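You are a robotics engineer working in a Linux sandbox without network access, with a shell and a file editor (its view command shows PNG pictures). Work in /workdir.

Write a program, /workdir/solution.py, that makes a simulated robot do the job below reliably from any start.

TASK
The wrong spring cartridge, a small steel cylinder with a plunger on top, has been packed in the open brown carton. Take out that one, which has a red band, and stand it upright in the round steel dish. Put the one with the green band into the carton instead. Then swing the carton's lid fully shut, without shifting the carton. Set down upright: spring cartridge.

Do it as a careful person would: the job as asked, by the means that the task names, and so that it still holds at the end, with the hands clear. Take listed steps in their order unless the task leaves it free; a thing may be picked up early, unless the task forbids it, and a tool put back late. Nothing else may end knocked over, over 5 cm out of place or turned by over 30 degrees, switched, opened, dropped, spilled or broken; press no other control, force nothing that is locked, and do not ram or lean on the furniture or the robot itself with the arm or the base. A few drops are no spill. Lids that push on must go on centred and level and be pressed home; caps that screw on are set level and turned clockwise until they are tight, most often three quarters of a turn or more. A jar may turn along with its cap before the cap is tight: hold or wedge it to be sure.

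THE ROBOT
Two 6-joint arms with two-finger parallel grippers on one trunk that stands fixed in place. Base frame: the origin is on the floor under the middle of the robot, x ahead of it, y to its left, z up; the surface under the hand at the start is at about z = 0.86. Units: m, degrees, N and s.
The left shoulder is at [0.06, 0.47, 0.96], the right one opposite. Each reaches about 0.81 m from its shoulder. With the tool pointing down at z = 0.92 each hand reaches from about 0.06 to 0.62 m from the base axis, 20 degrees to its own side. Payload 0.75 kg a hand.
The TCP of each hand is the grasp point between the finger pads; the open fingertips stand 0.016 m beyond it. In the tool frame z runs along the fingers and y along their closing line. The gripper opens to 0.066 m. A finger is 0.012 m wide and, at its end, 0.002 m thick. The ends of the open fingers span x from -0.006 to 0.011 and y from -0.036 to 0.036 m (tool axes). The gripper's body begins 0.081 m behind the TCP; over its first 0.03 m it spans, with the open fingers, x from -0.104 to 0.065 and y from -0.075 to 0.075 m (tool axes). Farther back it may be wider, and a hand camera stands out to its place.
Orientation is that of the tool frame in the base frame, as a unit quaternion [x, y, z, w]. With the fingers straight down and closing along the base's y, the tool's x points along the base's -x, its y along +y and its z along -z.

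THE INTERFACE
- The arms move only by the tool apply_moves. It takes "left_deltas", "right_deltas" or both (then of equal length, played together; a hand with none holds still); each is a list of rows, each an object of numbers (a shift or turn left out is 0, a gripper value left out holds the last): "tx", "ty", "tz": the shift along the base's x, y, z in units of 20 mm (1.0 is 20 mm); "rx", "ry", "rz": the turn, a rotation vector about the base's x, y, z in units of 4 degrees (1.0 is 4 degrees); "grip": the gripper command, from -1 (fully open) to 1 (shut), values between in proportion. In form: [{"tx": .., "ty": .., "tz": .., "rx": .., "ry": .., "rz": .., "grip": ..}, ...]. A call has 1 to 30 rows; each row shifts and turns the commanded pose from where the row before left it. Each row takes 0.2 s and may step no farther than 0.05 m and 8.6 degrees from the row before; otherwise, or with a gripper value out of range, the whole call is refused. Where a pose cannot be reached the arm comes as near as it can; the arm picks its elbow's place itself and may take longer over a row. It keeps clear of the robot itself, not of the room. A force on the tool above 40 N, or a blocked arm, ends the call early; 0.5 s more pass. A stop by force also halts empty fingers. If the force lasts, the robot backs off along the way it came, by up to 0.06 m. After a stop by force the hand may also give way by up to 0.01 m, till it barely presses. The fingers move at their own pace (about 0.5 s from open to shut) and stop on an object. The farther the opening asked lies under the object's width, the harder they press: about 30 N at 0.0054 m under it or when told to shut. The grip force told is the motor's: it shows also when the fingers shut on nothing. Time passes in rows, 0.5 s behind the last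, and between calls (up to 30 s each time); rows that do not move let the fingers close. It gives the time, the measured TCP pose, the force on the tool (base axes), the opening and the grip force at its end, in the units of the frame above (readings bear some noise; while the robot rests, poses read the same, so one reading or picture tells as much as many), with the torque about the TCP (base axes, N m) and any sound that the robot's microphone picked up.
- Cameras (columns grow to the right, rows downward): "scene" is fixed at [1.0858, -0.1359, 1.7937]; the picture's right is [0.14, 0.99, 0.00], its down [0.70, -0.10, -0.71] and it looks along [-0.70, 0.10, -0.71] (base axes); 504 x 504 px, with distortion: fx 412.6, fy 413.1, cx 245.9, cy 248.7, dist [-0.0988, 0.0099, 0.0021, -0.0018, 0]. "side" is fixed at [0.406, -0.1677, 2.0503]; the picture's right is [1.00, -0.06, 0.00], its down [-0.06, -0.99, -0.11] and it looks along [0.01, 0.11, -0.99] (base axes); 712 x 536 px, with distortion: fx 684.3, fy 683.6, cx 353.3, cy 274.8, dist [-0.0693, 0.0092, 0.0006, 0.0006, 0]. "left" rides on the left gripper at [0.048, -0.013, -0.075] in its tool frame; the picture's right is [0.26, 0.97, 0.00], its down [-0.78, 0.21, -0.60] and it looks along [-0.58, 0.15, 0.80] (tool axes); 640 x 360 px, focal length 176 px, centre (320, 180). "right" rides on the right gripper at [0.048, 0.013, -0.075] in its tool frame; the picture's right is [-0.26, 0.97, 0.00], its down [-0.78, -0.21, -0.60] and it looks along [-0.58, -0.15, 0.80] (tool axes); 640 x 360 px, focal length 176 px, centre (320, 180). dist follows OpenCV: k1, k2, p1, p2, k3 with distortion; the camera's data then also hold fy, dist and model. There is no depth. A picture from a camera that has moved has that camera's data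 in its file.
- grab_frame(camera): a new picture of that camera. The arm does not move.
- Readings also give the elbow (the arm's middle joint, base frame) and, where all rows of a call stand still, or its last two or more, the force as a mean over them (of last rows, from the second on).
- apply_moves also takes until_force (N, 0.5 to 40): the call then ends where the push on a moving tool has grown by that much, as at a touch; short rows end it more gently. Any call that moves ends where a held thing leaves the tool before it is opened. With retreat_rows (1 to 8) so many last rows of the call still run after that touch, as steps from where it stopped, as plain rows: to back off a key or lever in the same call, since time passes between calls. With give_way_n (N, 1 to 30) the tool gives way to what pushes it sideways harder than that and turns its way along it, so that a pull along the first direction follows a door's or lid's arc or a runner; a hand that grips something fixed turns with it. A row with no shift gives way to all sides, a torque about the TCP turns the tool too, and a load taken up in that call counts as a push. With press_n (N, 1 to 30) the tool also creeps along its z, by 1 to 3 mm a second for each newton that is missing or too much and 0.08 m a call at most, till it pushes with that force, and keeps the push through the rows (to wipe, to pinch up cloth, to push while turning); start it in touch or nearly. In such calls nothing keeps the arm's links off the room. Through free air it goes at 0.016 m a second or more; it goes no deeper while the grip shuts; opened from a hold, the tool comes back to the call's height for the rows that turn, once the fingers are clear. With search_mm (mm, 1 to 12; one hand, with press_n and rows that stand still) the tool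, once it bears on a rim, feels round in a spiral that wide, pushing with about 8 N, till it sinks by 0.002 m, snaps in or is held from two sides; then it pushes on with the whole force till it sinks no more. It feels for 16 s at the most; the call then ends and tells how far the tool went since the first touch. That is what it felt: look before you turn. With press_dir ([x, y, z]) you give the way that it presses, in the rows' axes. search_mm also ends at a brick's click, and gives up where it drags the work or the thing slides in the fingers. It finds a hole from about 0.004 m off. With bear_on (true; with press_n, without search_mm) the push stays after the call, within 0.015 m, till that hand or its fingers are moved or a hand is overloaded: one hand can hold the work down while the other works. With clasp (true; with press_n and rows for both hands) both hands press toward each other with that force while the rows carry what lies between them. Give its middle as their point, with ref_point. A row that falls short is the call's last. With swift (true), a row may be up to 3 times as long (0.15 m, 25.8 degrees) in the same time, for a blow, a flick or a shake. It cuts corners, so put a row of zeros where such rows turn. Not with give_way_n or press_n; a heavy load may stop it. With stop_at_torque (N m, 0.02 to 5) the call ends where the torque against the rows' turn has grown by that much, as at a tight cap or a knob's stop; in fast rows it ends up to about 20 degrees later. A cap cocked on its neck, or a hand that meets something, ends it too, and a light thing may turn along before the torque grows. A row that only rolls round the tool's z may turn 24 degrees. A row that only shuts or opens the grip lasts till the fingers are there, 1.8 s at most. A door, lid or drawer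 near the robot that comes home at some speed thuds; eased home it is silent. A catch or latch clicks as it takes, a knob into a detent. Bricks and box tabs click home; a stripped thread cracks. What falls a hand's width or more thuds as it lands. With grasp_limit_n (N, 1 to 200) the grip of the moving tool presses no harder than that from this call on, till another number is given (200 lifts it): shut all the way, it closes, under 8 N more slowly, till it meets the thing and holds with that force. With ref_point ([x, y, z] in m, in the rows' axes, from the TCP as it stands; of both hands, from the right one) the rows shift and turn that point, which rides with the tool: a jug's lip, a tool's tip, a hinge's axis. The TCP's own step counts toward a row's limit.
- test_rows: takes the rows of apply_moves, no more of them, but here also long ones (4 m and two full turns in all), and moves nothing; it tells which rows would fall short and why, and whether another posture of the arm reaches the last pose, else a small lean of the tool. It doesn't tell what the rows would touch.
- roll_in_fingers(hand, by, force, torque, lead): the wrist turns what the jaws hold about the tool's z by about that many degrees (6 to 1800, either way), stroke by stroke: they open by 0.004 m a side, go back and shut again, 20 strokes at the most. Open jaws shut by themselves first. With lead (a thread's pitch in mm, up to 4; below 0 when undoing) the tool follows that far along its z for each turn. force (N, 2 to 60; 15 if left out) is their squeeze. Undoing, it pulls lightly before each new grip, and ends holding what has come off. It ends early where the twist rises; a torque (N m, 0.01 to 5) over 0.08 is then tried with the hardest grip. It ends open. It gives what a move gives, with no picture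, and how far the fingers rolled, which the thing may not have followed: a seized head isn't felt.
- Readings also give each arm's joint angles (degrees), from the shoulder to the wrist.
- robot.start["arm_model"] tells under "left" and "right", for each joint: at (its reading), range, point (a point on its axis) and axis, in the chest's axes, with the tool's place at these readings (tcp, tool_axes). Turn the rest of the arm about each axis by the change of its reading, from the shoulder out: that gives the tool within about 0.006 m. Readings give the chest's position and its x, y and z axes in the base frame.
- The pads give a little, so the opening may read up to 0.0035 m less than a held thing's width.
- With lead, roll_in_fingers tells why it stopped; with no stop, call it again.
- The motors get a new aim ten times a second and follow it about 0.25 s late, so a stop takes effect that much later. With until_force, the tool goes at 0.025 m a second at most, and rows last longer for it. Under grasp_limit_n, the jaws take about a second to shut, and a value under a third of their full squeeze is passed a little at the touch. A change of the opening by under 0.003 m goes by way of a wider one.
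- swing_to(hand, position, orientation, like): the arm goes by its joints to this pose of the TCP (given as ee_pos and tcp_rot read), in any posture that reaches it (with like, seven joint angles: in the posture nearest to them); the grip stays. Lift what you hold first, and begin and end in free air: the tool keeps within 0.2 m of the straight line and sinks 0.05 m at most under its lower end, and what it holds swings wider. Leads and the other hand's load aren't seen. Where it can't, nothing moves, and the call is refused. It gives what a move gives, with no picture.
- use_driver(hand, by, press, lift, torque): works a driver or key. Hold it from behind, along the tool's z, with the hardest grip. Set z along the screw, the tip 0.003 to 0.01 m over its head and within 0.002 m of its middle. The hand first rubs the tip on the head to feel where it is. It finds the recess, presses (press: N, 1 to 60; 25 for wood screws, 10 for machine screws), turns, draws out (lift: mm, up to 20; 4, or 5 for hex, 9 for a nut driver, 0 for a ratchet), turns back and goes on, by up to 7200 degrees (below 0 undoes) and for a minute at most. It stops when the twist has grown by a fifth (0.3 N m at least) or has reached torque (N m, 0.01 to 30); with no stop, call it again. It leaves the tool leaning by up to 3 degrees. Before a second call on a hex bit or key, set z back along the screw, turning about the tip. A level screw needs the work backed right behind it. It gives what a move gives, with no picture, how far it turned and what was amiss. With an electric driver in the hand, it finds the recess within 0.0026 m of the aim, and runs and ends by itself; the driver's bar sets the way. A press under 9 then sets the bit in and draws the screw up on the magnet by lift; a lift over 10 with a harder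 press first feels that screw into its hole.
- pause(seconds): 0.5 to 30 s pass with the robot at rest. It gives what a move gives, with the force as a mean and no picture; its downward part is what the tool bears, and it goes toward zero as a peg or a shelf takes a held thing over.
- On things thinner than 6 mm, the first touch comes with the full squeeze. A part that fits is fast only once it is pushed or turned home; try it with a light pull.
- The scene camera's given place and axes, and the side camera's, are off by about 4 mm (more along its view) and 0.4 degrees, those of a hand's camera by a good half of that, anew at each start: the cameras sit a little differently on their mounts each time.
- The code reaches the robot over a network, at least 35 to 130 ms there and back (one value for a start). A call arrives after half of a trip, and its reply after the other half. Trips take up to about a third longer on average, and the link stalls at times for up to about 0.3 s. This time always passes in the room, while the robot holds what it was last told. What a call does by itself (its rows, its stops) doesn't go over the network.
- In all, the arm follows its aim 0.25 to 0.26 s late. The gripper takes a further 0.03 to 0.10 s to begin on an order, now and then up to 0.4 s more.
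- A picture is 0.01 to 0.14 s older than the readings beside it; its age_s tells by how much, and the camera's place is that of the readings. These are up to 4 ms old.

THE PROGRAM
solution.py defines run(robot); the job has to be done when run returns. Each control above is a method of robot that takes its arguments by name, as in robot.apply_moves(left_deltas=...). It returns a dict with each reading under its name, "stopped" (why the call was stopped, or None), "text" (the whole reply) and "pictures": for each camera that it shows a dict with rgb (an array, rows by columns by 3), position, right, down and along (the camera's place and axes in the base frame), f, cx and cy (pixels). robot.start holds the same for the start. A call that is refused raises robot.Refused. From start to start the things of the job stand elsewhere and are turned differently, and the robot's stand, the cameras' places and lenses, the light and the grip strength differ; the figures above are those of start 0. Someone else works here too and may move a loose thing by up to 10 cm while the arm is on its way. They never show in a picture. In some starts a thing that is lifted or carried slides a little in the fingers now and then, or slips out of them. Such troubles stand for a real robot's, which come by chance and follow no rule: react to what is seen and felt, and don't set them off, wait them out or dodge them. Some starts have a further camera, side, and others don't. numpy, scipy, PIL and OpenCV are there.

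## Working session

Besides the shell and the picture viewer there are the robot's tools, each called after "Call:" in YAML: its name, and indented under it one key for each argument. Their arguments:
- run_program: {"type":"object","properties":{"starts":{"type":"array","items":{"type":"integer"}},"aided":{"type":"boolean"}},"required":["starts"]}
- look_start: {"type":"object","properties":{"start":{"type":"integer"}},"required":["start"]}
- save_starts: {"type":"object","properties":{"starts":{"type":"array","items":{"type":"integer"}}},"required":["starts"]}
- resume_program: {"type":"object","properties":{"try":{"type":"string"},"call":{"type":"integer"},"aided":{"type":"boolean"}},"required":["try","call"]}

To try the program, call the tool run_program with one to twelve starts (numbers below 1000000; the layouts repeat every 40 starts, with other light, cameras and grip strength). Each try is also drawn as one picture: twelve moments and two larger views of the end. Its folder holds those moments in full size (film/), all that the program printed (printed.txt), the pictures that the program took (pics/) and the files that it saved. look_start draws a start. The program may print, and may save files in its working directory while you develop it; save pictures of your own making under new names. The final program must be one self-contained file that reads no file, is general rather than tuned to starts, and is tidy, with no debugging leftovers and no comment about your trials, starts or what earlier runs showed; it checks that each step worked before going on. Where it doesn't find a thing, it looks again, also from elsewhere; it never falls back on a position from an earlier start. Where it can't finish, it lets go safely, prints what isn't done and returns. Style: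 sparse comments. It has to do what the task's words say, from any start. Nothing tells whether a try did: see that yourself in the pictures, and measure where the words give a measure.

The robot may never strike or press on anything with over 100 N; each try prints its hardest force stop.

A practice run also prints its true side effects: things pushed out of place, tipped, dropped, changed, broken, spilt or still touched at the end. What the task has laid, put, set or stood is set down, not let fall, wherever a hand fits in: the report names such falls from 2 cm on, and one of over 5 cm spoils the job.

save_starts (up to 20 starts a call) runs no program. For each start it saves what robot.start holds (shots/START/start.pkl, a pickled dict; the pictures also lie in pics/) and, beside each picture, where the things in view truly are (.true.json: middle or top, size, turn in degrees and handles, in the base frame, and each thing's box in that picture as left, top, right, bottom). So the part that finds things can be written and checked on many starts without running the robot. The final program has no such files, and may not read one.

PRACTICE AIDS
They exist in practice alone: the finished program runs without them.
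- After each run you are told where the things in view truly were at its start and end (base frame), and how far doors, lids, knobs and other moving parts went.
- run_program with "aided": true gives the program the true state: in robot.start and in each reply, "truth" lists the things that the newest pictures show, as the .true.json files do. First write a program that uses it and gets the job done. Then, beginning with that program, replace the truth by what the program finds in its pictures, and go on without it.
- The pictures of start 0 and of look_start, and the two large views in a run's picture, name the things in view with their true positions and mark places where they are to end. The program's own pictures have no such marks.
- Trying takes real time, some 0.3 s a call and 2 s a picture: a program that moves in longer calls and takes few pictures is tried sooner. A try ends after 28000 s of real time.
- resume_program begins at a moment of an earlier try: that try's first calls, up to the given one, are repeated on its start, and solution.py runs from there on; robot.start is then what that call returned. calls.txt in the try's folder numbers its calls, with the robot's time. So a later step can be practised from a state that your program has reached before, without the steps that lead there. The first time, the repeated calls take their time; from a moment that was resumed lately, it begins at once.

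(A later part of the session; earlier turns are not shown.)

View /workdir/v/a.png

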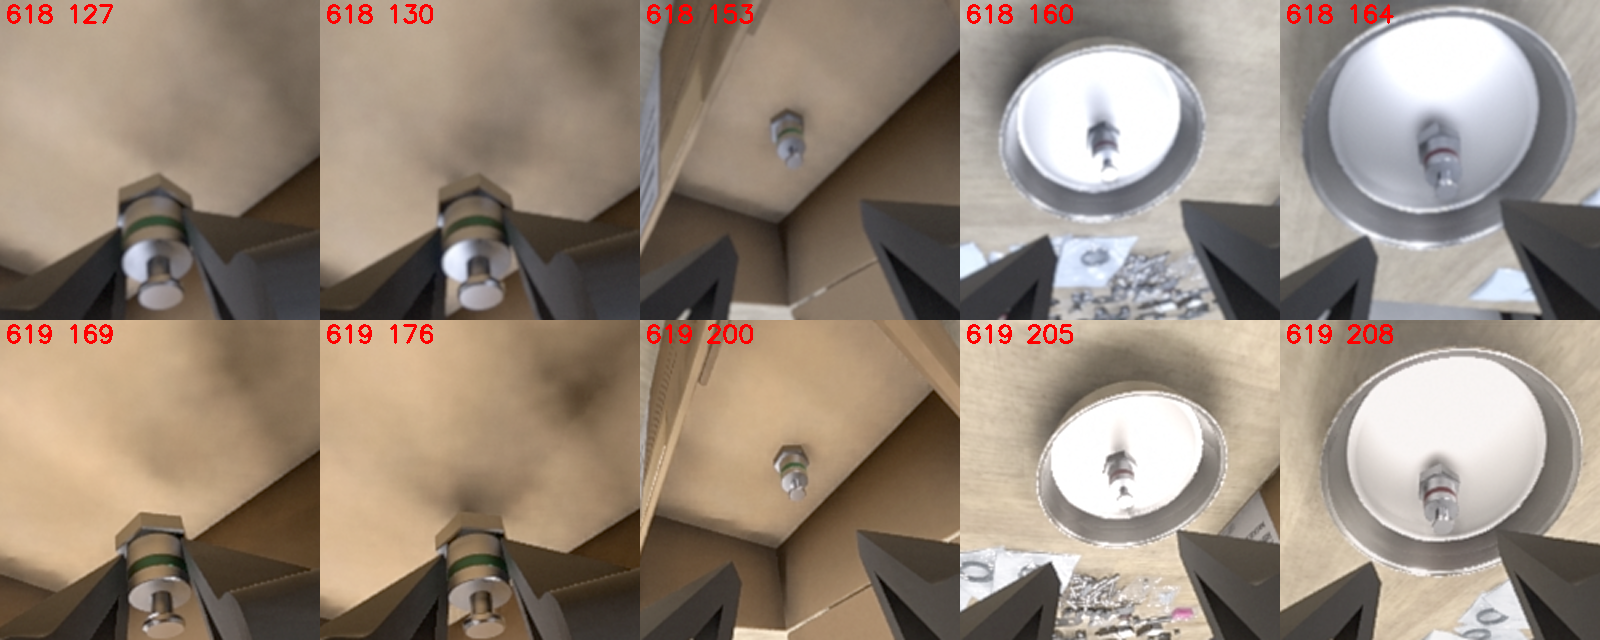

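View /workdir/runs/036_start619/film.png

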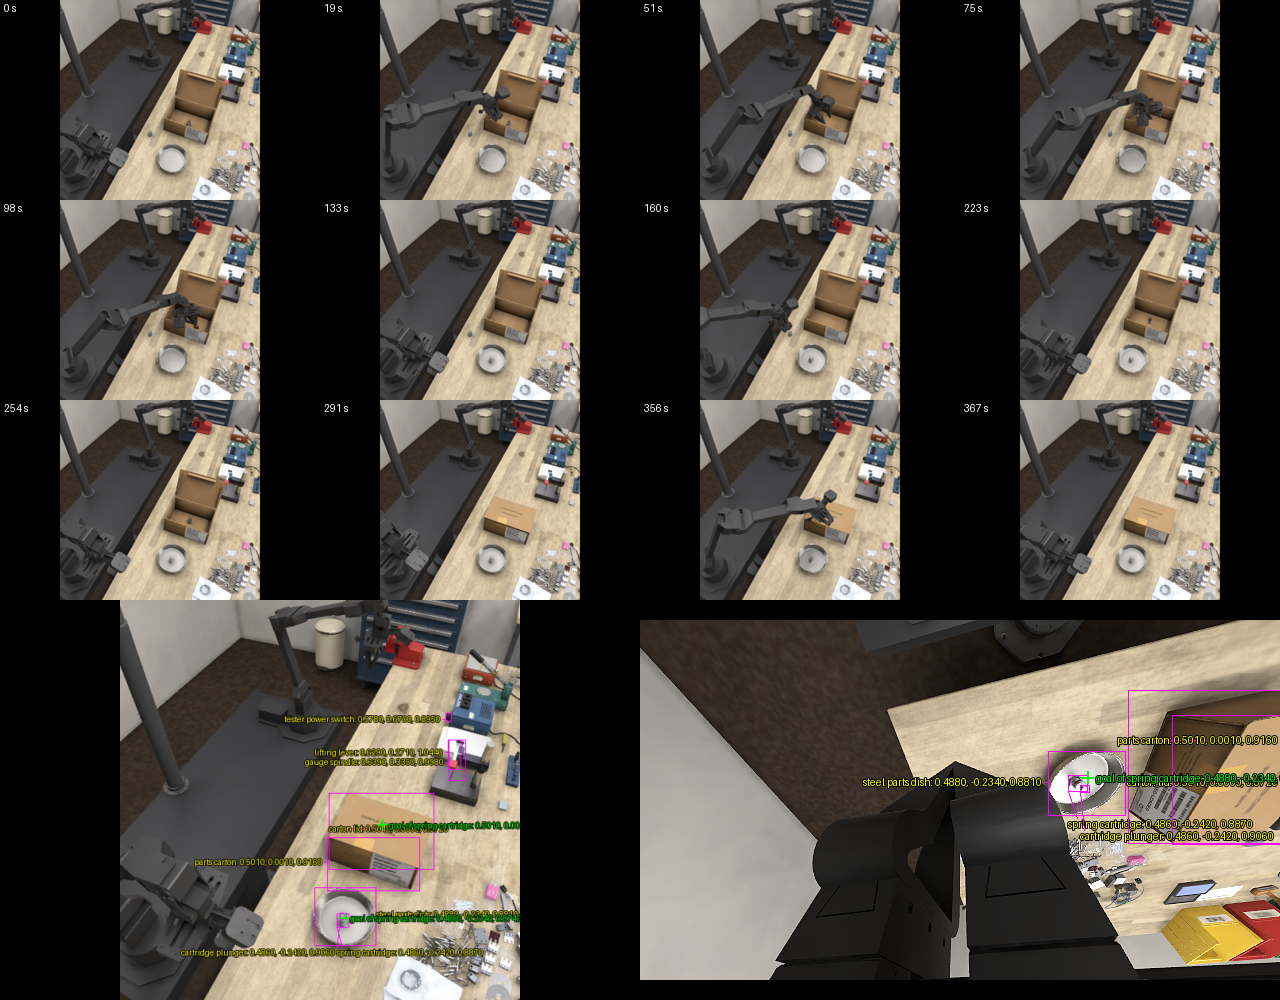

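Call:
run_program:
  starts: [620,621,622,623,624,625,626,627,628,629]

```text
start 620: the program ran to its end; ended at 340 s after 150 calls; force stops 0; side effects: none; picture: runs/037_start620/film.png
truly, at the start (base frame, m): spring cartridge middle [0.45, -0.049, 0.876], turned -90.0 degrees; dish top [0.395, -0.351, 0.874], turned 162.0 degrees; spring cartridge middle [0.232, -0.312, 0.873], turned -59.0 degrees; parts carton middle [0.45, -0.05, 0.916], turned 0.0 degrees; carton lid middle [0.45, 0.061, 1.054], turned to 110.1 degrees (shut 0.0, open 175.0); cartridge plunger middle [0.232, -0.312, 0.892], slid to -0.0 (shut 0.0, open 0.009); steel parts dish middle [0.395, -0.351, 0.881], turned 162.0 degrees; tare key middle [0.52, 0.446, 0.888], slid to -0.0 (shut 0.0, open 0.002); sample key middle [0.52, 0.42, 0.888], slid to -0.0 (shut 0.0, open 0.002); gauge zero key middle [0.579, 0.285, 0.985], slid to -0.0 (shut 0.0, open 0.002); gauge spindle middle [0.589, 0.285, 0.998], slid to -0.0 (shut 0.0, open 0.03); tester power switch middle [0.528, 0.62, 0.895], turned to -35.0 degrees (shut -35.0, open 35.0); lifting lever middle [0.579, 0.221, 1.044], turned to 0.0 degrees (shut 0.0, open 30.0); counting scale middle [0.61, 0.47, 0.886], turned -90.0 degrees; carton tuck flap middle [0.45, 0.077, 1.128], turned to -4.0 degrees (shut -4.0, open 35.0); bagged timing belt middle [0.62, -0.43, 0.865], turned 16.0 degrees
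truly, at the end (base frame, m): spring cartridge middle [0.45, -0.049, 0.876], turned -90.0 degrees; dish top [0.395, -0.351, 0.874], turned 162.0 degrees; spring cartridge middle [0.232, -0.312, 0.873], turned -59.0 degrees; parts carton middle [0.45, -0.05, 0.916], turned 0.0 degrees; carton lid middle [0.45, 0.061, 1.054], turned to 110.1 degrees (shut 0.0, open 175.0); cartridge plunger middle [0.232, -0.312, 0.892], slid to -0.0 (shut 0.0, open 0.009); steel parts dish middle [0.395, -0.351, 0.881], turned 162.0 degrees; tare key middle [0.52, 0.446, 0.888], slid to -0.0 (shut 0.0, open 0.002); sample key middle [0.52, 0.42, 0.888], slid to -0.0 (shut 0.0, open 0.002); gauge zero key middle [0.579, 0.285, 0.985], slid to -0.0 (shut 0.0, open 0.002); gauge spindle middle [0.589, 0.285, 0.998], slid to -0.0 (shut 0.0, open 0.03); tester power switch middle [0.528, 0.62, 0.895], turned to -35.0 degrees (shut -35.0, open 35.0); lifting lever middle [0.579, 0.221, 1.044], turned to 0.0 degrees (shut 0.0, open 30.0); counting scale middle [0.61, 0.47, 0.886], turned -90.0 degrees; carton tuck flap middle [0.45, 0.077, 1.128], turned to -4.0 degrees (shut -4.0, open 35.0); bagged timing belt middle [0.62, -0.43, 0.865], turned 16.0 degrees
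truly, parts that move: carton lid turns from 0 (shut) to 175 (open) degrees: 110.1 at the start, 110.1 to 110.1 on the way, 110.1 at the end; cartridge plunger slides from 0 (shut) to 9 (open) mm: -0 at the start, -0 to -0 on the way, -0 at the end; tare key slides from 0 (shut) to 2 (open) mm: -0 at the start, -0 to -0 on the way, -0 at the end; sample key slides from 0 (shut) to 2 (open) mm: -0 at the start, -0 to -0 on the way, -0 at the end; gauge zero key slides from 0 (shut) to 2 (open) mm: -0 at the start, -0 to -0 on the way, -0 at the end; gauge spindle slides from 0 (shut) to 30 (open) mm: -0 at the start, -0 to -0 on the way, -0 at the end; tester power switch turns from -35 (shut) to 35 (open) degrees: -35 at the start, -35 to -35 on the way, -35 at the end; lifting lever turns from 0 (shut) to 30 (open) degrees: 0 at the start, 0 to 0 on the way, 0 at the end
Giving up: the green cartridge can't be found.
Not done: stand the red cartridge in the dish; stand the green cartridge in the carton; check that the red one still stands in the dish; shut the lid.

start 621: the program ran to its end; ended at 274 s after 173 calls; force stops 0; side effects: none; picture: runs/037_start621/film.png
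truly, at the start (base frame, m): spring cartridge middle [0.45, -0.049, 0.876], turned -90.0 degrees; dish top [0.432, -0.384, 0.874], turned -157.0 degrees; spring cartridge middle [0.343, -0.252, 0.873], turned 151.0 degrees; parts carton middle [0.45, -0.05, 0.916], turned 0.0 degrees; carton lid middle [0.45, 0.061, 1.054], turned to 110.1 degrees (shut 0.0, open 175.0); steel parts dish middle [0.432, -0.384, 0.881], turned -157.0 degrees; cartridge plunger middle [0.343, -0.252, 0.892], slid to -0.0 (shut 0.0, open 0.009); tare key middle [0.52, 0.446, 0.888], slid to -0.0 (shut 0.0, open 0.002); sample key middle [0.52, 0.42, 0.888], slid to -0.0 (shut 0.0, open 0.002); gauge zero key middle [0.579, 0.285, 0.985], slid to -0.0 (shut 0.0, open 0.002); gauge spindle middle [0.589, 0.285, 0.998], slid to -0.0 (shut 0.0, open 0.03); tester power switch middle [0.528, 0.62, 0.895], turned to -35.0 degrees (shut -35.0, open 35.0); lifting lever middle [0.579, 0.221, 1.044], turned to 0.0 degrees (shut 0.0, open 30.0); counting scale middle [0.61, 0.47, 0.886], turned -90.0 degrees; carton tuck flap middle [0.45, 0.077, 1.128], turned to -4.0 degrees (shut -4.0, open 35.0); bagged timing belt middle [0.62, -0.43, 0.865], turned 16.0 degrees
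truly, at the end (base frame, m): spring cartridge middle [0.431, -0.384, 0.887], turned -91.0 degrees; dish top [0.432, -0.384, 0.874], turned -157.0 degrees; parts carton middle [0.45, -0.05, 0.916], turned 0.0 degrees; carton lid middle [0.45, -0.051, 0.972], turned to -0.0 degrees (shut 0.0, open 175.0); cartridge plunger middle [0.431, -0.384, 0.906], slid to -0.0 (shut 0.0, open 0.009); steel parts dish middle [0.432, -0.384, 0.881], turned -157.0 degrees; tare key middle [0.52, 0.446, 0.888], slid to -0.0 (shut 0.0, open 0.002); sample key middle [0.52, 0.42, 0.888], slid to -0.0 (shut 0.0, open 0.002); gauge zero key middle [0.579, 0.285, 0.985], slid to -0.0 (shut 0.0, open 0.002); gauge spindle middle [0.589, 0.285, 0.998], slid to -0.0 (shut 0.0, open 0.03); tester power switch middle [0.528, 0.62, 0.895], turned to -35.0 degrees (shut -35.0, open 35.0); lifting lever middle [0.579, 0.221, 1.044], turned to 0.0 degrees (shut 0.0, open 30.0); counting scale middle [0.61, 0.47, 0.886], turned -90.0 degrees; bagged timing belt middle [0.62, -0.43, 0.865], turned 16.0 degrees; height gauge middle [0.615, 0.285, 0.967], turned -90.0 degrees; bagged timing belt middle [0.616, -0.358, 0.867], turned -11.0 degrees
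truly, parts that move: carton lid turns from 0 (shut) to 175 (open) degrees: 110.1 at the start, -0 to 110.1 on the way, -0 at the end; cartridge plunger slides from 0 (shut) to 9 (open) mm: -0 at the start, -0 to -0 on the way, -0 at the end; tare key slides from 0 (shut) to 2 (open) mm: -0 at the start, -0 to -0 on the way, -0 at the end; sample key slides from 0 (shut) to 2 (open) mm: -0 at the start, -0 to -0 on the way, -0 at the end; gauge zero key slides from 0 (shut) to 2 (open) mm: -0 at the start, -0 to -0 on the way, -0 at the end; gauge spindle slides from 0 (shut) to 30 (open) mm: -0 at the start, -0 to -0 on the way, -0 at the end; tester power switch turns from -35 (shut) to 35 (open) degrees: -35 at the start, -35 to -35 on the way, -35 at the end; lifting lever turns from 0 (shut) to 30 (open) degrees: 0 at the start, 0 to 0 on the way, 0 at the end
Done.

start 622: the program ran to its end; ended at 422 s after 234 calls; force stops 0; side effects: none; picture: runs/037_start622/film.png
truly, at the start (base frame, m): spring cartridge middle [0.45, -0.049, 0.876], turned -90.0 degrees; dish top [0.457, -0.309, 0.874], turned -108.0 degrees; spring cartridge middle [0.24, -0.264, 0.873], turned -44.0 degrees; parts carton middle [0.45, -0.05, 0.916], turned 0.0 degrees; carton lid middle [0.45, 0.061, 1.054], turned to 110.1 degrees (shut 0.0, open 175.0); cartridge plunger middle [0.24, -0.264, 0.892], slid to -0.0 (shut 0.0, open 0.009); sample key middle [0.52, 0.42, 0.888], slid to -0.0 (shut 0.0, open 0.002); steel parts dish middle [0.457, -0.309, 0.881], turned -108.0 degrees; gauge zero key middle [0.579, 0.285, 0.985], slid to -0.0 (shut 0.0, open 0.002); gauge spindle middle [0.589, 0.285, 0.998], slid to -0.0 (shut 0.0, open 0.03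); tester power switch middle [0.528, 0.62, 0.895], turned to -35.0 degrees (shut -35.0, open 35.0); lifting lever middle [0.579, 0.221, 1.044], turned to 0.0 degrees (shut 0.0, open 30.0); counting scale middle [0.61, 0.47, 0.886], turned -90.0 degrees; carton tuck flap middle [0.45, 0.077, 1.128], turned to -4.0 degrees (shut -4.0, open 35.0); bagged timing belt middle [0.62, -0.43, 0.865], turned 16.0 degrees; height gauge middle [0.615, 0.285, 0.967], turned -90.0 degrees
truly, at the end (base frame, m): spring cartridge middle [0.465, -0.308, 0.887], turned -99.0 degrees; dish top [0.457, -0.309, 0.874], turned -108.0 degrees; parts carton middle [0.45, -0.05, 0.916], turned 0.0 degrees; carton lid middle [0.45, -0.051, 0.972], turned to -0.0 degrees (shut 0.0, open 175.0); cartridge plunger middle [0.465, -0.308, 0.906], slid to -0.0 (shut 0.0, open 0.009); sample key middle [0.52, 0.42, 0.888], slid to -0.0 (shut 0.0, open 0.002); steel parts dish middle [0.457, -0.309, 0.881], turned -108.0 degrees; gauge zero key middle [0.579, 0.285, 0.985], slid to -0.0 (shut 0.0, open 0.002); gauge spindle middle [0.589, 0.285, 0.998], slid to -0.0 (shut 0.0, open 0.03); tester power switch middle [0.528, 0.62, 0.895], turned to -35.0 degrees (shut -35.0, open 35.0); lifting lever middle [0.579, 0.221, 1.044], turned to 0.0 degrees (shut 0.0, open 30.0); counting scale middle [0.61, 0.47, 0.886], turned -90.0 degrees; bagged timing belt middle [0.62, -0.43, 0.865], turned 16.0 degrees; bagged timing belt middle [0.616, -0.358, 0.867], turned -11.0 degrees; bagged timing belt middle [0.627, -0.558, 0.865], turned 6.0 degrees; height gauge middle [0.615, 0.285, 0.967], turned -90.0 degrees
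truly, parts that move: carton lid turns from 0 (shut) to 175 (open) degrees: 110.1 at the start, 0 to 110.2 on the way, -0 at the end; cartridge plunger slides from 0 (shut) to 9 (open) mm: -0 at the start, -0 to -0 on the way, -0 at the end; sample key slides from 0 (shut) to 2 (open) mm: -0 at the start, -0 to -0 on the way, -0 at the end; gauge zero key slides from 0 (shut) to 2 (open) mm: -0 at the start, -0 to -0 on the way, -0 at the end; gauge spindle slides from 0 (shut) to 30 (open) mm: -0 at the start, -0 to -0 on the way, -0 at the end; tester power switch turns from -35 (shut) to 35 (open) degrees: -35 at the start, -35 to -35 on the way, -35 at the end; lifting lever turns from 0 (shut) to 30 (open) degrees: 0 at the start, 0 to 0 on the way, 0 at the end; carton tuck flap turns from -4 (shut) to 35 (open) degrees: -4 at the start, -4 to 0.9 on the way, -0.6 at the end
Trying again: the cartridge is out of sight.
Done.

start 623: the program ran to its end; ended at 327 s after 189 calls; force stops 0; side effects: none; picture: runs/037_start623/film.png
truly, at the start (base frame, m): spring cartridge middle [0.45, -0.049, 0.876], turned -90.0 degrees; dish top [0.476, -0.34, 0.874], turned -96.0 degrees; spring cartridge middle [0.326, -0.347, 0.873], turned 100.0 degrees; parts carton middle [0.45, -0.05, 0.916], turned 0.0 degrees; carton lid middle [0.45, 0.061, 1.054], turned to 110.1 degrees (shut 0.0, open 175.0); cartridge plunger middle [0.326, -0.347, 0.892], slid to -0.0 (shut 0.0, open 0.009); tare key middle [0.52, 0.446, 0.888], slid to -0.0 (shut 0.0, open 0.002); sample key middle [0.52, 0.42, 0.888], slid to -0.0 (shut 0.0, open 0.002); steel parts dish middle [0.476, -0.34, 0.881], turned -96.0 degrees; gauge spindle middle [0.589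, 0.285, 0.998], slid to -0.0 (shut 0.0, open 0.03); tester power switch middle [0.528, 0.62, 0.895], turned to -35.0 degrees (shut -35.0, open 35.0); lifting lever middle [0.579, 0.221, 1.044], turned to 0.0 degrees (shut 0.0, open 30.0); counting scale middle [0.61, 0.47, 0.886], turned -90.0 degrees; carton tuck flap middle [0.45, 0.077, 1.128], turned to -4.0 degrees (shut -4.0, open 35.0); bagged timing belt middle [0.62, -0.43, 0.865], turned 16.0 degrees; height gauge middle [0.615, 0.285, 0.967], turned -90.0 degrees
truly, at the end (base frame, m): spring cartridge middle [0.475, -0.339, 0.887], turned -88.0 degrees; dish top [0.476, -0.34, 0.874], turned -96.0 degrees; parts carton middle [0.45, -0.05, 0.916], turned 0.0 degrees; carton lid middle [0.45, -0.051, 0.972], turned to -0.0 degrees (shut 0.0, open 175.0); cartridge plunger middle [0.475, -0.339, 0.906], slid to -0.0 (shut 0.0, open 0.009); tare key middle [0.52, 0.446, 0.888], slid to -0.0 (shut 0.0, open 0.002); sample key middle [0.52, 0.42, 0.888], slid to -0.0 (shut 0.0, open 0.002); steel parts dish middle [0.476, -0.34, 0.881], turned -96.0 degrees; gauge spindle middle [0.589, 0.285, 0.998], slid to -0.0 (shut 0.0, open 0.03); tester power switch middle [0.528, 0.62, 0.895], turned to -35.0 degrees (shut -35.0, open 35.0); lifting lever middle [0.579, 0.221, 1.044], turned to 0.0 degrees (shut 0.0, open 30.0); counting scale middle [0.61, 0.47, 0.886], turned -90.0 degrees; bagged timing belt middle [0.62, -0.43, 0.865], turned 16.0 degrees; height gauge middle [0.615, 0.285, 0.967], turned -90.0 degrees; bagged timing belt middle [0.616, -0.358, 0.867], turned -11.0 degrees; bagged timing belt middle [0.627, -0.558, 0.865], turned 6.0 degrees
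truly, parts that move: carton lid turns from 0 (shut) to 175 (open) degrees: 110.1 at the start, -0 to 110.2 on the way, -0 at the end; cartridge plunger slides from 0 (shut) to 9 (open) mm: -0 at the start, -0 to -0 on the way, -0 at the end; tare key slides from 0 (shut) to 2 (open) mm: -0 at the start, -0 to -0 on the way, -0 at the end; sample key slides from 0 (shut) to 2 (open) mm: -0 at the start, -0 to -0 on the way, -0 at the end; gauge spindle slides from 0 (shut) to 30 (open) mm: -0 at the start, -0 to -0 on the way, -0 at the end; tester power switch turns from -35 (shut) to 35 (open) degrees: -35 at the start, -35 to -35 on the way, -35 at the end; lifting lever turns from 0 (shut) to 30 (open) degrees: 0 at the start, 0 to 0 on the way, 0 at the end; carton tuck flap turns from -4 (shut) to 35 (open) degrees: -4 at the start, -4 to 0.8 on the way, -0.6 at the end
Done.

start 624: the program ran to its end; ended at 346 s after 208 calls; force stops 0; side effects: none; picture: runs/037_start624/film.png
truly, at the start (base frame, m): spring cartridge middle [0.45, -0.099, 0.876], turned -90.0 degrees; dish top [0.471, -0.337, 0.874], turned -83.0 degrees; spring cartridge middle [0.336, -0.228, 0.873], turned 141.0 degrees; parts carton middle [0.45, -0.1, 0.916], turned 0.0 degrees; carton lid middle [0.45, 0.011, 1.054], turned to 110.1 degrees (shut 0.0, open 175.0); tare key middle [0.52, 0.396, 0.888], slid to -0.0 (shut 0.0, open 0.002); steel parts dish middle [0.471, -0.337, 0.881], turned -83.0 degrees; cartridge plunger middle [0.336, -0.228, 0.892], slid to -0.0 (shut 0.0, open 0.009); tester power switch middle [0.528, 0.57, 0.895], turned to -35.0 degrees (shut -35.0, open 35.0); sample key middle [0.52, 0.37, 0.888], slid to -0.0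 (shut 0.0, open 0.002); gauge zero key middle [0.579, 0.235, 0.985], slid to -0.0 (shut 0.0, open 0.002); gauge spindle middle [0.589, 0.235, 0.998], slid to -0.0 (shut 0.0, open 0.03); counting scale middle [0.61, 0.42, 0.886], turned -90.0 degrees; lifting lever middle [0.579, 0.171, 1.044], turned to 0.0 degrees (shut 0.0, open 30.0); sensor tester middle [0.61, 0.62, 0.9], turned -90.0 degrees; bagged timing belt middle [0.62, -0.48, 0.865], turned 16.0 degrees
truly, at the end (base frame, m): spring cartridge middle [0.468, -0.336, 0.887], turned -110.0 degrees; dish top [0.471, -0.337, 0.874], turned -82.0 degrees; parts carton middle [0.45, -0.1, 0.916], turned 0.0 degrees; carton lid middle [0.45, -0.101, 0.972], turned to -0.0 degrees (shut 0.0, open 175.0); cartridge plunger middle [0.468, -0.336, 0.906], slid to -0.0 (shut 0.0, open 0.009); steel parts dish middle [0.471, -0.337, 0.881], turned -82.0 degrees; tare key middle [0.52, 0.396, 0.888], slid to -0.0 (shut 0.0, open 0.002); tester power switch middle [0.528, 0.57, 0.895], turned to -35.0 degrees (shut -35.0, open 35.0); sample key middle [0.52, 0.37, 0.888], slid to -0.0 (shut 0.0, open 0.002); gauge zero key middle [0.579, 0.235, 0.985], slid to -0.0 (shut 0.0, open 0.002); gauge spindle middle [0.589, 0.235, 0.998], slid to -0.0 (shut 0.0, open 0.03); counting scale middle [0.61, 0.42, 0.886], turned -90.0 degrees; lifting lever middle [0.579, 0.171, 1.044], turned to 0.0 degrees (shut 0.0, open 30.0); sensor tester middle [0.61, 0.62, 0.9], turned -90.0 degrees; bagged timing belt middle [0.62, -0.48, 0.865], turned 16.0 degrees; bagged timing belt middle [0.616, -0.408, 0.867], turned -11.0 degrees
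truly, parts that move: carton lid turns from 0 (shut) to 175 (open) degrees: 110.1 at the start, -0 to 110.2 on the way, -0 at the end; tare key slides from 0 (shut) to 2 (open) mm: -0 at the start, -0 to -0 on the way, -0 at the end; cartridge plunger slides from 0 (shut) to 9 (open) mm: -0 at the start, -0 to -0 on the way, -0 at the end; tester power switch turns from -35 (shut) to 35 (open) degrees: -35 at the start, -35 to -35 on the way, -35 at the end; sample key slides from 0 (shut) to 2 (open) mm: -0 at the start, -0 to -0 on the way, -0 at the end; gauge zero key slides from 0 (shut) to 2 (open) mm: -0 at the start, -0 to -0 on the way, -0 at the end; gauge spindle slides from 0 (shut) to 30 (open) mm: -0 at the start, -0 to -0 on the way, -0 at the end; lifting lever turns from 0 (shut) to 30 (open) degrees: 0 at the start, 0 to 0 on the way, 0 at the end
Trying again: the cartridge is out of sight.
Done.

start 625: the program ran to its end; ended at 324 s after 192 calls; force stops 0; side effects: none; picture: runs/037_start625/film.png
truly, at the start (base frame, m): spring cartridge middle [0.45, -0.049, 0.876], turned -90.0 degrees; dish top [0.393, -0.369, 0.874], turned 164.0 degrees; spring cartridge middle [0.318, -0.189, 0.873], turned 28.0 degrees; parts carton middle [0.45, -0.05, 0.916], turned 0.0 degrees; carton lid middle [0.45, 0.061, 1.054], turned to 110.1 degrees (shut 0.0, open 175.0); steel parts dish middle [0.393, -0.369, 0.881], turned 164.0 degrees; tare key middle [0.52, 0.446, 0.888], slid to -0.0 (shut 0.0, open 0.002); sample key middle [0.52, 0.42, 0.888], slid to -0.0 (shut 0.0, open 0.002); gauge spindle middle [0.589, 0.285, 0.998], slid to -0.0 (shut 0.0, open 0.03); tester power switch middle [0.528, 0.62, 0.895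], turned to -35.0 degrees (shut -35.0, open 35.0); cartridge plunger middle [0.318, -0.189, 0.892], slid to -0.0 (shut 0.0, open 0.009); lifting lever middle [0.579, 0.221, 1.044], turned to 0.0 degrees (shut 0.0, open 30.0); counting scale middle [0.61, 0.47, 0.886], turned -90.0 degrees; carton tuck flap middle [0.45, 0.077, 1.128], turned to -4.0 degrees (shut -4.0, open 35.0); bagged timing belt middle [0.62, -0.43, 0.865], turned 16.0 degrees; height gauge middle [0.615, 0.285, 0.967], turned -90.0 degrees
truly, at the end (base frame, m): spring cartridge middle [0.392, -0.367, 0.887], turned -92.0 degrees; dish top [0.393, -0.369, 0.874], turned 164.0 degrees; parts carton middle [0.449, -0.049, 0.916], turned 0.0 degrees; carton lid middle [0.449, -0.05, 0.972], turned to -0.0 degrees (shut 0.0, open 175.0); cartridge plunger middle [0.392, -0.367, 0.906], slid to -0.0 (shut 0.0, open 0.009); steel parts dish middle [0.393, -0.369, 0.881], turned 164.0 degrees; tare key middle [0.52, 0.446, 0.888], slid to -0.0 (shut 0.0, open 0.002); sample key middle [0.52, 0.42, 0.888], slid to -0.0 (shut 0.0, open 0.002); gauge spindle middle [0.589, 0.285, 0.998], slid to -0.0 (shut 0.0, open 0.03); tester power switch middle [0.528, 0.62, 0.895], turned to -35.0 degrees (shut -35.0, open 35.0); lifting lever middle [0.579, 0.221, 1.044], turned to 0.0 degrees (shut 0.0, open 30.0); counting scale middle [0.61, 0.47, 0.886], turned -90.0 degrees; bagged timing belt middle [0.62, -0.43, 0.865], turned 16.0 degrees; height gauge middle [0.615, 0.285, 0.967], turned -90.0 degrees; bagged timing belt middle [0.616, -0.358, 0.867], turned -11.0 degrees; bagged timing belt middle [0.627, -0.558, 0.865], turned 6.0 degrees
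truly, parts that move: carton lid turns from 0 (shut) to 175 (open) degrees: 110.1 at the start, -0 to 110.2 on the way, -0 at the end; tare key slides from 0 (shut) to 2 (open) mm: -0 at the start, -0 to -0 on the way, -0 at the end; sample key slides from 0 (shut) to 2 (open) mm: -0 at the start, -0 to -0 on the way, -0 at the end; gauge spindle slides from 0 (shut) to 30 (open) mm: -0 at the start, -0 to -0 on the way, -0 at the end; tester power switch turns from -35 (shut) to 35 (open) degrees: -35 at the start, -35 to -35 on the way, -35 at the end; cartridge plunger slides from 0 (shut) to 9 (open) mm: -0 at the start, -0 to -0 on the way, -0 at the end; lifting lever turns from 0 (shut) to 30 (open) degrees: 0 at the start, 0 to 0 on the way, 0 at the end; carton tuck flap turns from -4 (shut) to 35 (open) degrees: -4 at the start, -4 to 0.3 on the way, 0.3 at the end
Trying again: the cartridge is out of sight.
Done.

start 626: the program ran to its end; ended at 252 s after 163 calls; force stops 0; side effects: none; picture: runs/037_start626/film.png
truly, at the start (base frame, m): spring cartridge middle [0.5, -0.099, 0.876], turned -90.0 degrees; dish top [0.506, -0.372, 0.874], turned -95.0 degrees; spring cartridge middle [0.39, -0.331, 0.873], turned 79.0 degrees; parts carton middle [0.5, -0.1, 0.916], turned 0.0 degrees; carton lid middle [0.5, 0.011, 1.054], turned to 110.1 degrees (shut 0.0, open 175.0); cartridge plunger middle [0.39, -0.331, 0.892], slid to -0.0 (shut 0.0, open 0.009); steel parts dish middle [0.506, -0.372, 0.881], turned -95.0 degrees; tare key middle [0.57, 0.396, 0.888], slid to -0.0 (shut 0.0, open 0.002); tester power switch middle [0.578, 0.57, 0.895], turned to -35.0 degrees (shut -35.0, open 35.0); sample key middle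 [0.57, 0.37, 0.888], slid to -0.0 (shut 0.0, open 0.002); gauge zero key middle [0.629, 0.235, 0.985], slid to -0.0 (shut 0.0, open 0.002); gauge spindle middle [0.639, 0.235, 0.998], slid to -0.0 (shut 0.0, open 0.03)
truly, at the end (base frame, m): spring cartridge middle [0.504, -0.372, 0.887], turned -90.0 degrees; dish top [0.506, -0.372, 0.874], turned -95.0 degrees; parts carton middle [0.5, -0.099, 0.916], turned 0.0 degrees; carton lid middle [0.5, -0.101, 0.972], turned to -0.0 degrees (shut 0.0, open 175.0); cartridge plunger middle [0.504, -0.372, 0.906], slid to -0.0 (shut 0.0, open 0.009); steel parts dish middle [0.506, -0.372, 0.881], turned -95.0 degrees; tare key middle [0.57, 0.396, 0.888], slid to -0.0 (shut 0.0, open 0.002); tester power switch middle [0.578, 0.57, 0.895], turned to -35.0 degrees (shut -35.0, open 35.0); sample key middle [0.57, 0.37, 0.888], slid to -0.0 (shut 0.0, open 0.002); gauge zero key middle [0.629, 0.235, 0.985], slid to -0.0 (shut 0.0, open 0.002); gauge spindle middle [0.639, 0.235, 0.998], slid to -0.0 (shut 0.0, open 0.03)
truly, parts that move: carton lid turns from 0 (shut) to 175 (open) degrees: 110.1 at the start, 0 to 110.2 on the way, -0 at the end; cartridge plunger slides from 0 (shut) to 9 (open) mm: -0 at the start, -0 to -0 on the way, -0 at the end; tare key slides from 0 (shut) to 2 (open) mm: -0 at the start, -0 to -0 on the way, -0 at the end; tester power switch turns from -35 (shut) to 35 (open) degrees: -35 at the start, -35 to -35 on the way, -35 at the end; sample key slides from 0 (shut) to 2 (open) mm: -0 at the start, -0 to -0 on the way, -0 at the end; gauge zero key slides from 0 (shut) to 2 (open) mm: -0 at the start, -0 to -0 on the way, -0 at the end; gauge spindle slides from 0 (shut) to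 30 (open) mm: -0 at the start, -0 to -0 on the way, -0 at the end; carton tuck flap turns from -4 (shut) to 35 (open) degrees: -4 at the start, -4 to 0.9 on the way, -0.6 at the end
Done.

start 627: the program ran to its end; ended at 286 s after 185 calls; force stops 1, the hardest at 40 N; side effects: none; picture: runs/037_start627/film.png
truly, at the start (base frame, m): spring cartridge middle [0.45, 0.001, 0.876], turned -90.0 degrees; dish top [0.44, -0.276, 0.874], turned -21.0 degrees; spring cartridge middle [0.315, -0.268, 0.873], turned 170.0 degrees; parts carton middle [0.45, 0.0, 0.916], turned 0.0 degrees; carton lid middle [0.45, 0.111, 1.054], turned to 110.1 degrees (shut 0.0, open 175.0); cartridge plunger middle [0.315, -0.268, 0.892], slid to -0.0 (shut 0.0, open 0.009); sample key middle [0.52, 0.47, 0.888], slid to -0.0 (shut 0.0, open 0.002); tare key middle [0.52, 0.496, 0.888], slid to -0.0 (shut 0.0, open 0.002); gauge zero key middle [0.579, 0.335, 0.985], slid to -0.0 (shut 0.0, open 0.002); gauge spindle middle [0.589, 0.335, 0.998], slid to -0.0 (shut 0.0, open 0.03); lifting lever middle [0.579, 0.271, 1.044], turned to 0.0 degrees (shut 0.0, open 30.0); steel parts dish middle [0.44, -0.276, 0.881], turned -21.0 degrees; carton tuck flap middle [0.45, 0.127, 1.128], turned to -4.0 degrees (shut -4.0, open 35.0); tester power switch middle [0.528, 0.67, 0.895], turned to -35.0 degrees (shut -35.0, open 35.0); counting scale middle [0.61, 0.52, 0.886], turned -90.0 degrees; height gauge middle [0.615, 0.335, 0.967], turned -90.0 degrees
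truly, at the end (base frame, m): spring cartridge middle [0.441, -0.276, 0.887], turned -91.0 degrees; dish top [0.44, -0.276, 0.874], turned -21.0 degrees; parts carton middle [0.449, -0.001, 0.916], turned 0.0 degrees; carton lid middle [0.449, -0.002, 0.972], turned to -0.0 degrees (shut 0.0, open 175.0); cartridge plunger middle [0.441, -0.276, 0.906], slid to -0.0 (shut 0.0, open 0.009); sample key middle [0.52, 0.47, 0.888], slid to -0.0 (shut 0.0, open 0.002); tare key middle [0.52, 0.496, 0.888], slid to -0.0 (shut 0.0, open 0.002); gauge zero key middle [0.579, 0.335, 0.985], slid to -0.0 (shut 0.0, open 0.002); gauge spindle middle [0.589, 0.335, 0.998], slid to -0.0 (shut 0.0, open 0.03); steel parts dish middle [0.44, -0.276, 0.881], turned -21.0 degrees; lifting lever middle [0.579, 0.271, 1.044], turned to 0.0 degrees (shut 0.0, open 30.0); tester power switch middle [0.528, 0.67, 0.895], turned to -35.0 degrees (shut -35.0, open 35.0); counting scale middle [0.61, 0.52, 0.886], turned -90.0 degrees; height gauge middle [0.615, 0.335, 0.967], turned -90.0 degrees; bagged timing belt middle [0.627, -0.508, 0.865], turned 6.0 degrees; bagged timing belt middle [0.62, -0.38, 0.865], turned 16.0 degrees
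truly, parts that move: carton lid turns from 0 (shut) to 175 (open) degrees: 110.1 at the start, -0 to 110.3 on the way, -0 at the end; cartridge plunger slides from 0 (shut) to 9 (open) mm: -0 at the start, -0 to -0 on the way, -0 at the end; sample key slides from 0 (shut) to 2 (open) mm: -0 at the start, -0 to -0 on the way, -0 at the end; tare key slides from 0 (shut) to 2 (open) mm: -0 at the start, -0 to -0 on the way, -0 at the end; gauge zero key slides from 0 (shut) to 2 (open) mm: -0 at the start, -0 to -0 on the way, -0 at the end; gauge spindle slides from 0 (shut) to 30 (open) mm: -0 at the start, -0 to -0 on the way, -0 at the end; lifting lever turns from 0 (shut) to 30 (open) degrees: 0 at the start, 0 to 0 on the way, 0 at the end; carton tuck flap turns from -4 (shut) to 35 (open) degrees: -4 at the start, -4 to 0.7 on the way, -0.6 at the end
Trying again: stopped in row 3 (right hand): the force on the tool passed its limit at 40 N (the readings are from after the stop); the commanded pose is now the measured one.
Done.

start 628: the program ran to its end; ended at 275 s after 164 calls; force stops 0; side effects: none; picture: runs/037_start628/film.png
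truly, at the start (base frame, m): spring cartridge middle [0.45, -0.049, 0.876], turned -90.0 degrees; dish top [0.419, -0.305, 0.874], turned -75.0 degrees; spring cartridge middle [0.245, -0.216, 0.873], turned -124.0 degrees; parts carton middle [0.45, -0.05, 0.916], turned 0.0 degrees; carton lid middle [0.45, 0.061, 1.054], turned to 110.1 degrees (shut 0.0, open 175.0); tare key middle [0.52, 0.446, 0.888], slid to -0.0 (shut 0.0, open 0.002); steel parts dish middle [0.419, -0.305, 0.881], turned -75.0 degrees; sample key middle [0.52, 0.42, 0.888], slid to -0.0 (shut 0.0, open 0.002); cartridge plunger middle [0.245, -0.216, 0.892], slid to -0.0 (shut 0.0, open 0.009); gauge zero key middle [0.579, 0.285, 0.985], slid to -0.0 (shut 0.0, open 0.002); tester power switch middle [0.528, 0.62, 0.895], turned to -35.0 degrees (shut -35.0, open 35.0); gauge spindle middle [0.589, 0.285, 0.998], slid to -0.0 (shut 0.0, open 0.03); lifting lever middle [0.579, 0.221, 1.044], turned to 0.0 degrees (shut 0.0, open 30.0); counting scale middle [0.61, 0.47, 0.886], turned -90.0 degrees; carton tuck flap middle [0.45, 0.077, 1.128], turned to -4.0 degrees (shut -4.0, open 35.0); bagged timing belt middle [0.62, -0.43, 0.865], turned 16.0 degrees
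truly, at the end (base frame, m): spring cartridge middle [0.417, -0.303, 0.887], turned -89.0 degrees; dish top [0.419, -0.305, 0.874], turned -75.0 degrees; parts carton middle [0.45, -0.05, 0.916], turned 0.0 degrees; carton lid middle [0.45, -0.051, 0.972], turned to -0.0 degrees (shut 0.0, open 175.0); cartridge plunger middle [0.417, -0.303, 0.906], slid to -0.0 (shut 0.0, open 0.009); tare key middle [0.52, 0.446, 0.888], slid to -0.0 (shut 0.0, open 0.002); steel parts dish middle [0.419, -0.305, 0.881], turned -75.0 degrees; sample key middle [0.52, 0.42, 0.888], slid to -0.0 (shut 0.0, open 0.002); tester power switch middle [0.528, 0.62, 0.895], turned to -35.0 degrees (shut -35.0, open 35.0); gauge zero key middle [0.579, 0.285, 0.985], slid to -0.0 (shut 0.0, open 0.002); gauge spindle middle [0.589, 0.285, 0.998], slid to -0.0 (shut 0.0, open 0.03); lifting lever middle [0.579, 0.221, 1.044], turned to 0.0 degrees (shut 0.0, open 30.0); counting scale middle [0.61, 0.47, 0.886], turned -90.0 degrees; bagged timing belt middle [0.62, -0.43, 0.865], turned 16.0 degrees; height gauge middle [0.615, 0.285, 0.967], turned -90.0 degrees
truly, parts that move: carton lid turns from 0 (shut) to 175 (open) degrees: 110.1 at the start, 0 to 110.1 on the way, -0 at the end; tare key slides from 0 (shut) to 2 (open) mm: -0 at the start, -0 to -0 on the way, -0 at the end; sample key slides from 0 (shut) to 2 (open) mm: -0 at the start, -0 to -0 on the way, -0 at the end; cartridge plunger slides from 0 (shut) to 9 (open) mm: -0 at the start, -0 to -0 on the way, -0 at the end; gauge zero key slides from 0 (shut) to 2 (open) mm: -0 at the start, -0 to -0 on the way, -0 at the end; tester power switch turns from -35 (shut) to 35 (open) degrees: -35 at the start, -35 to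 -35 on the way, -35 at the end; gauge spindle slides from 0 (shut) to 30 (open) mm: -0 at the start, -0 to -0 on the way, -0 at the end; lifting lever turns from 0 (shut) to 30 (open) degrees: 0 at the start, 0 to 0 on the way, 0 at the end
Done.

start 629: the program ran to its end; ended at 289 s after 175 calls; force stops 0; side effects: none; picture: runs/037_start629/film.png
truly, at the start (base frame, m): spring cartridge middle [0.45, -0.049, 0.876], turned -90.0 degrees; dish top [0.398, -0.344, 0.874], turned -161.0 degrees; spring cartridge middle [0.301, -0.164, 0.873], turned -103.0 degrees; parts carton middle [0.45, -0.05, 0.916], turned 0.0 degrees; carton lid middle [0.45, 0.061, 1.054], turned to 110.1 degrees (shut 0.0, open 175.0); steel parts dish middle [0.398, -0.344, 0.881], turned -161.0 degrees; tare key middle [0.52, 0.446, 0.888], slid to -0.0 (shut 0.0, open 0.002); sample key middle [0.52, 0.42, 0.888], slid to -0.0 (shut 0.0, open 0.002); gauge zero key middle [0.579, 0.285, 0.985], slid to -0.0 (shut 0.0, open 0.002); gauge spindle middle [0.589, 0.285, 0.998], slid to -0.0 (shut 0.0, open 0.03); tester power switch middle [0.528, 0.62, 0.895], turned to -35.0 degrees (shut -35.0, open 35.0); lifting lever middle [0.579, 0.221, 1.044], turned to 0.0 degrees (shut 0.0, open 30.0); cartridge plunger middle [0.301, -0.164, 0.892], slid to -0.0 (shut 0.0, open 0.009); counting scale middle [0.61, 0.47, 0.886], turned -90.0 degrees; carton tuck flap middle [0.45, 0.077, 1.128], turned to -4.0 degrees (shut -4.0, open 35.0); bagged timing belt middle [0.62, -0.43, 0.865], turned 16.0 degrees
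truly, at the end (base frame, m): spring cartridge middle [0.399, -0.344, 0.887], turned -90.0 degrees; dish top [0.398, -0.344, 0.874], turned -161.0 degrees; parts carton middle [0.45, -0.05, 0.916], turned 0.0 degrees; carton lid middle [0.45, -0.051, 0.972], turned to -0.0 degrees (shut 0.0, open 175.0); cartridge plunger middle [0.399, -0.344, 0.906], slid to -0.0 (shut 0.0, open 0.009); steel parts dish middle [0.398, -0.344, 0.881], turned -161.0 degrees; tare key middle [0.52, 0.446, 0.888], slid to -0.0 (shut 0.0, open 0.002); sample key middle [0.52, 0.42, 0.888], slid to -0.0 (shut 0.0, open 0.002); gauge zero key middle [0.579, 0.285, 0.985], slid to -0.0 (shut 0.0, open 0.002); gauge spindle middle [0.589, 0.285, 0.998], slid to -0.0 (shut 0.0, open 0.03); tester power switch middle [0.528, 0.62, 0.895], turned to -35.0 degrees (shut -35.0, open 35.0); lifting lever middle [0.579, 0.221, 1.044], turned to 0.0 degrees (shut 0.0, open 30.0); counting scale middle [0.61, 0.47, 0.886], turned -90.0 degrees; bagged timing belt middle [0.62, -0.43, 0.865], turned 16.0 degrees; height gauge middle [0.615, 0.285, 0.967], turned -90.0 degrees; bagged timing belt middle [0.616, -0.358, 0.867], turned -11.0 degrees
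truly, parts that move: carton lid turns from 0 (shut) to 175 (open) degrees: 110.1 at the start, -0 to 110.2 on the way, -0 at the end; tare key slides from 0 (shut) to 2 (open) mm: -0 at the start, -0 to -0 on the way, -0 at the end; sample key slides from 0 (shut) to 2 (open) mm: -0 at the start, -0 to -0 on the way, -0 at the end; gauge zero key slides from 0 (shut) to 2 (open) mm: -0 at the start, -0 to -0 on the way, -0 at the end; gauge spindle slides from 0 (shut) to 30 (open) mm: -0 at the start, -0 to -0 on the way, -0 at the end; tester power switch turns from -35 (shut) to 35 (open) degrees: -35 at the start, -35 to -35 on the way, -35 at the end; lifting lever turns from 0 (shut) to 30 (open) degrees: 0 at the start, 0 to 0 on the way, 0 at the end; cartridge plunger slides from 0 (shut) to 9 (open) mm: -0 at the start, -0 to -0 on the way, -0 at the end
Done.
```

```bash
cd /workdir && ls src && wc -l src/* && cat build.sh && ls runs/037_start620/pics | grep png | tr '\n' ' ' && head -40 runs/037_start620/calls.txt | cut -c1-160
```

```text
a_base.py
b2_things.py
b3_cart.py
b_see.py
c_plan.py
d_arm.py
e_job.py
x_debug.py
   70 src/a_base.py
  163 src/b2_things.py
  146 src/b3_cart.py
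  115 src/b_see.py
  194 src/c_plan.py
  124 src/d_arm.py
  470 src/e_job.py
  145 src/x_debug.py
 1427 total
#!/bin/bash
cd /workdir; cat src/a_base.py src/b_see.py src/b2_things.py src/b3_cart.py src/c_plan.py src/d_arm.py src/e_job.py > solution.py
[ "$1" = final ] || cat src/x_debug.py >> solution.py
python -m py_compile solution.py
000_left.png 000_right.png 000_scene.png 000_side.png 001_scene.png 002_side.png 006_right.png 010_right.png 014_right.png 017_right.png 020_right.png 028_right.png 035_scene.png 036_side.png 040_right.png 048_right.png 057_right.png 069_right.png 070_right.png 075_right.png 078_right.png 084_right.png 088_right.png 094_right.png 096_right.png 101_right.png 105_right.png 111_right.png 116_scene.png 117_side.png 120_right.png 121_right.png 128_scene.png 129_side.png 130_right.png 132_right.png 139_right.png 142_right.png 147_right.png 154_right.png 159_scene.png 160_side.png 162_right.png 165_right.png 170_right.png 176_right.png 177_right.png 1 0.4 s grab_frame
2 0.6 s grab_frame
3 8.0 s apply_moves
4 9.0 s apply_moves
5 9.1 s grab_frame
6 14.2 s apply_moves
7 15.5 s apply_moves
8 15.7 s grab_frame
9 20.5 s apply_moves
10 21.5 s apply_moves
11 21.6 s grab_frame
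12 28.1 s apply_moves
13 28.1 s grab_frame
14 40.3 s apply_moves
15 40.4 s grab_frame
16 45.0 s apply_moves
17 46.2 s apply_moves
18 47.4 s apply_moves
19 48.8 s apply_moves
20 49.9 s apply_moves
21 51.1 s apply_moves
22 51.2 s grab_frame
23 56.1 s apply_moves
24 57.1 s apply_moves
25 58.0 s apply_moves
26 62.0 s apply_moves
27 62.1 s grab_frame
28 62.2 s grab_frame
29 69.6 s apply_moves
30 70.6 s apply_moves
31 70.7 s grab_frame
32 74.9 s apply_moves
33 76.0 s apply_moves
34 77.2 s apply_moves
35 78.4 s apply_moves
36 81.8 s apply_moves
37 81.9 s grab_frame
38 87.2 s apply_moves
39 88.4 s apply_moves
40 89.6 s apply_moves
```

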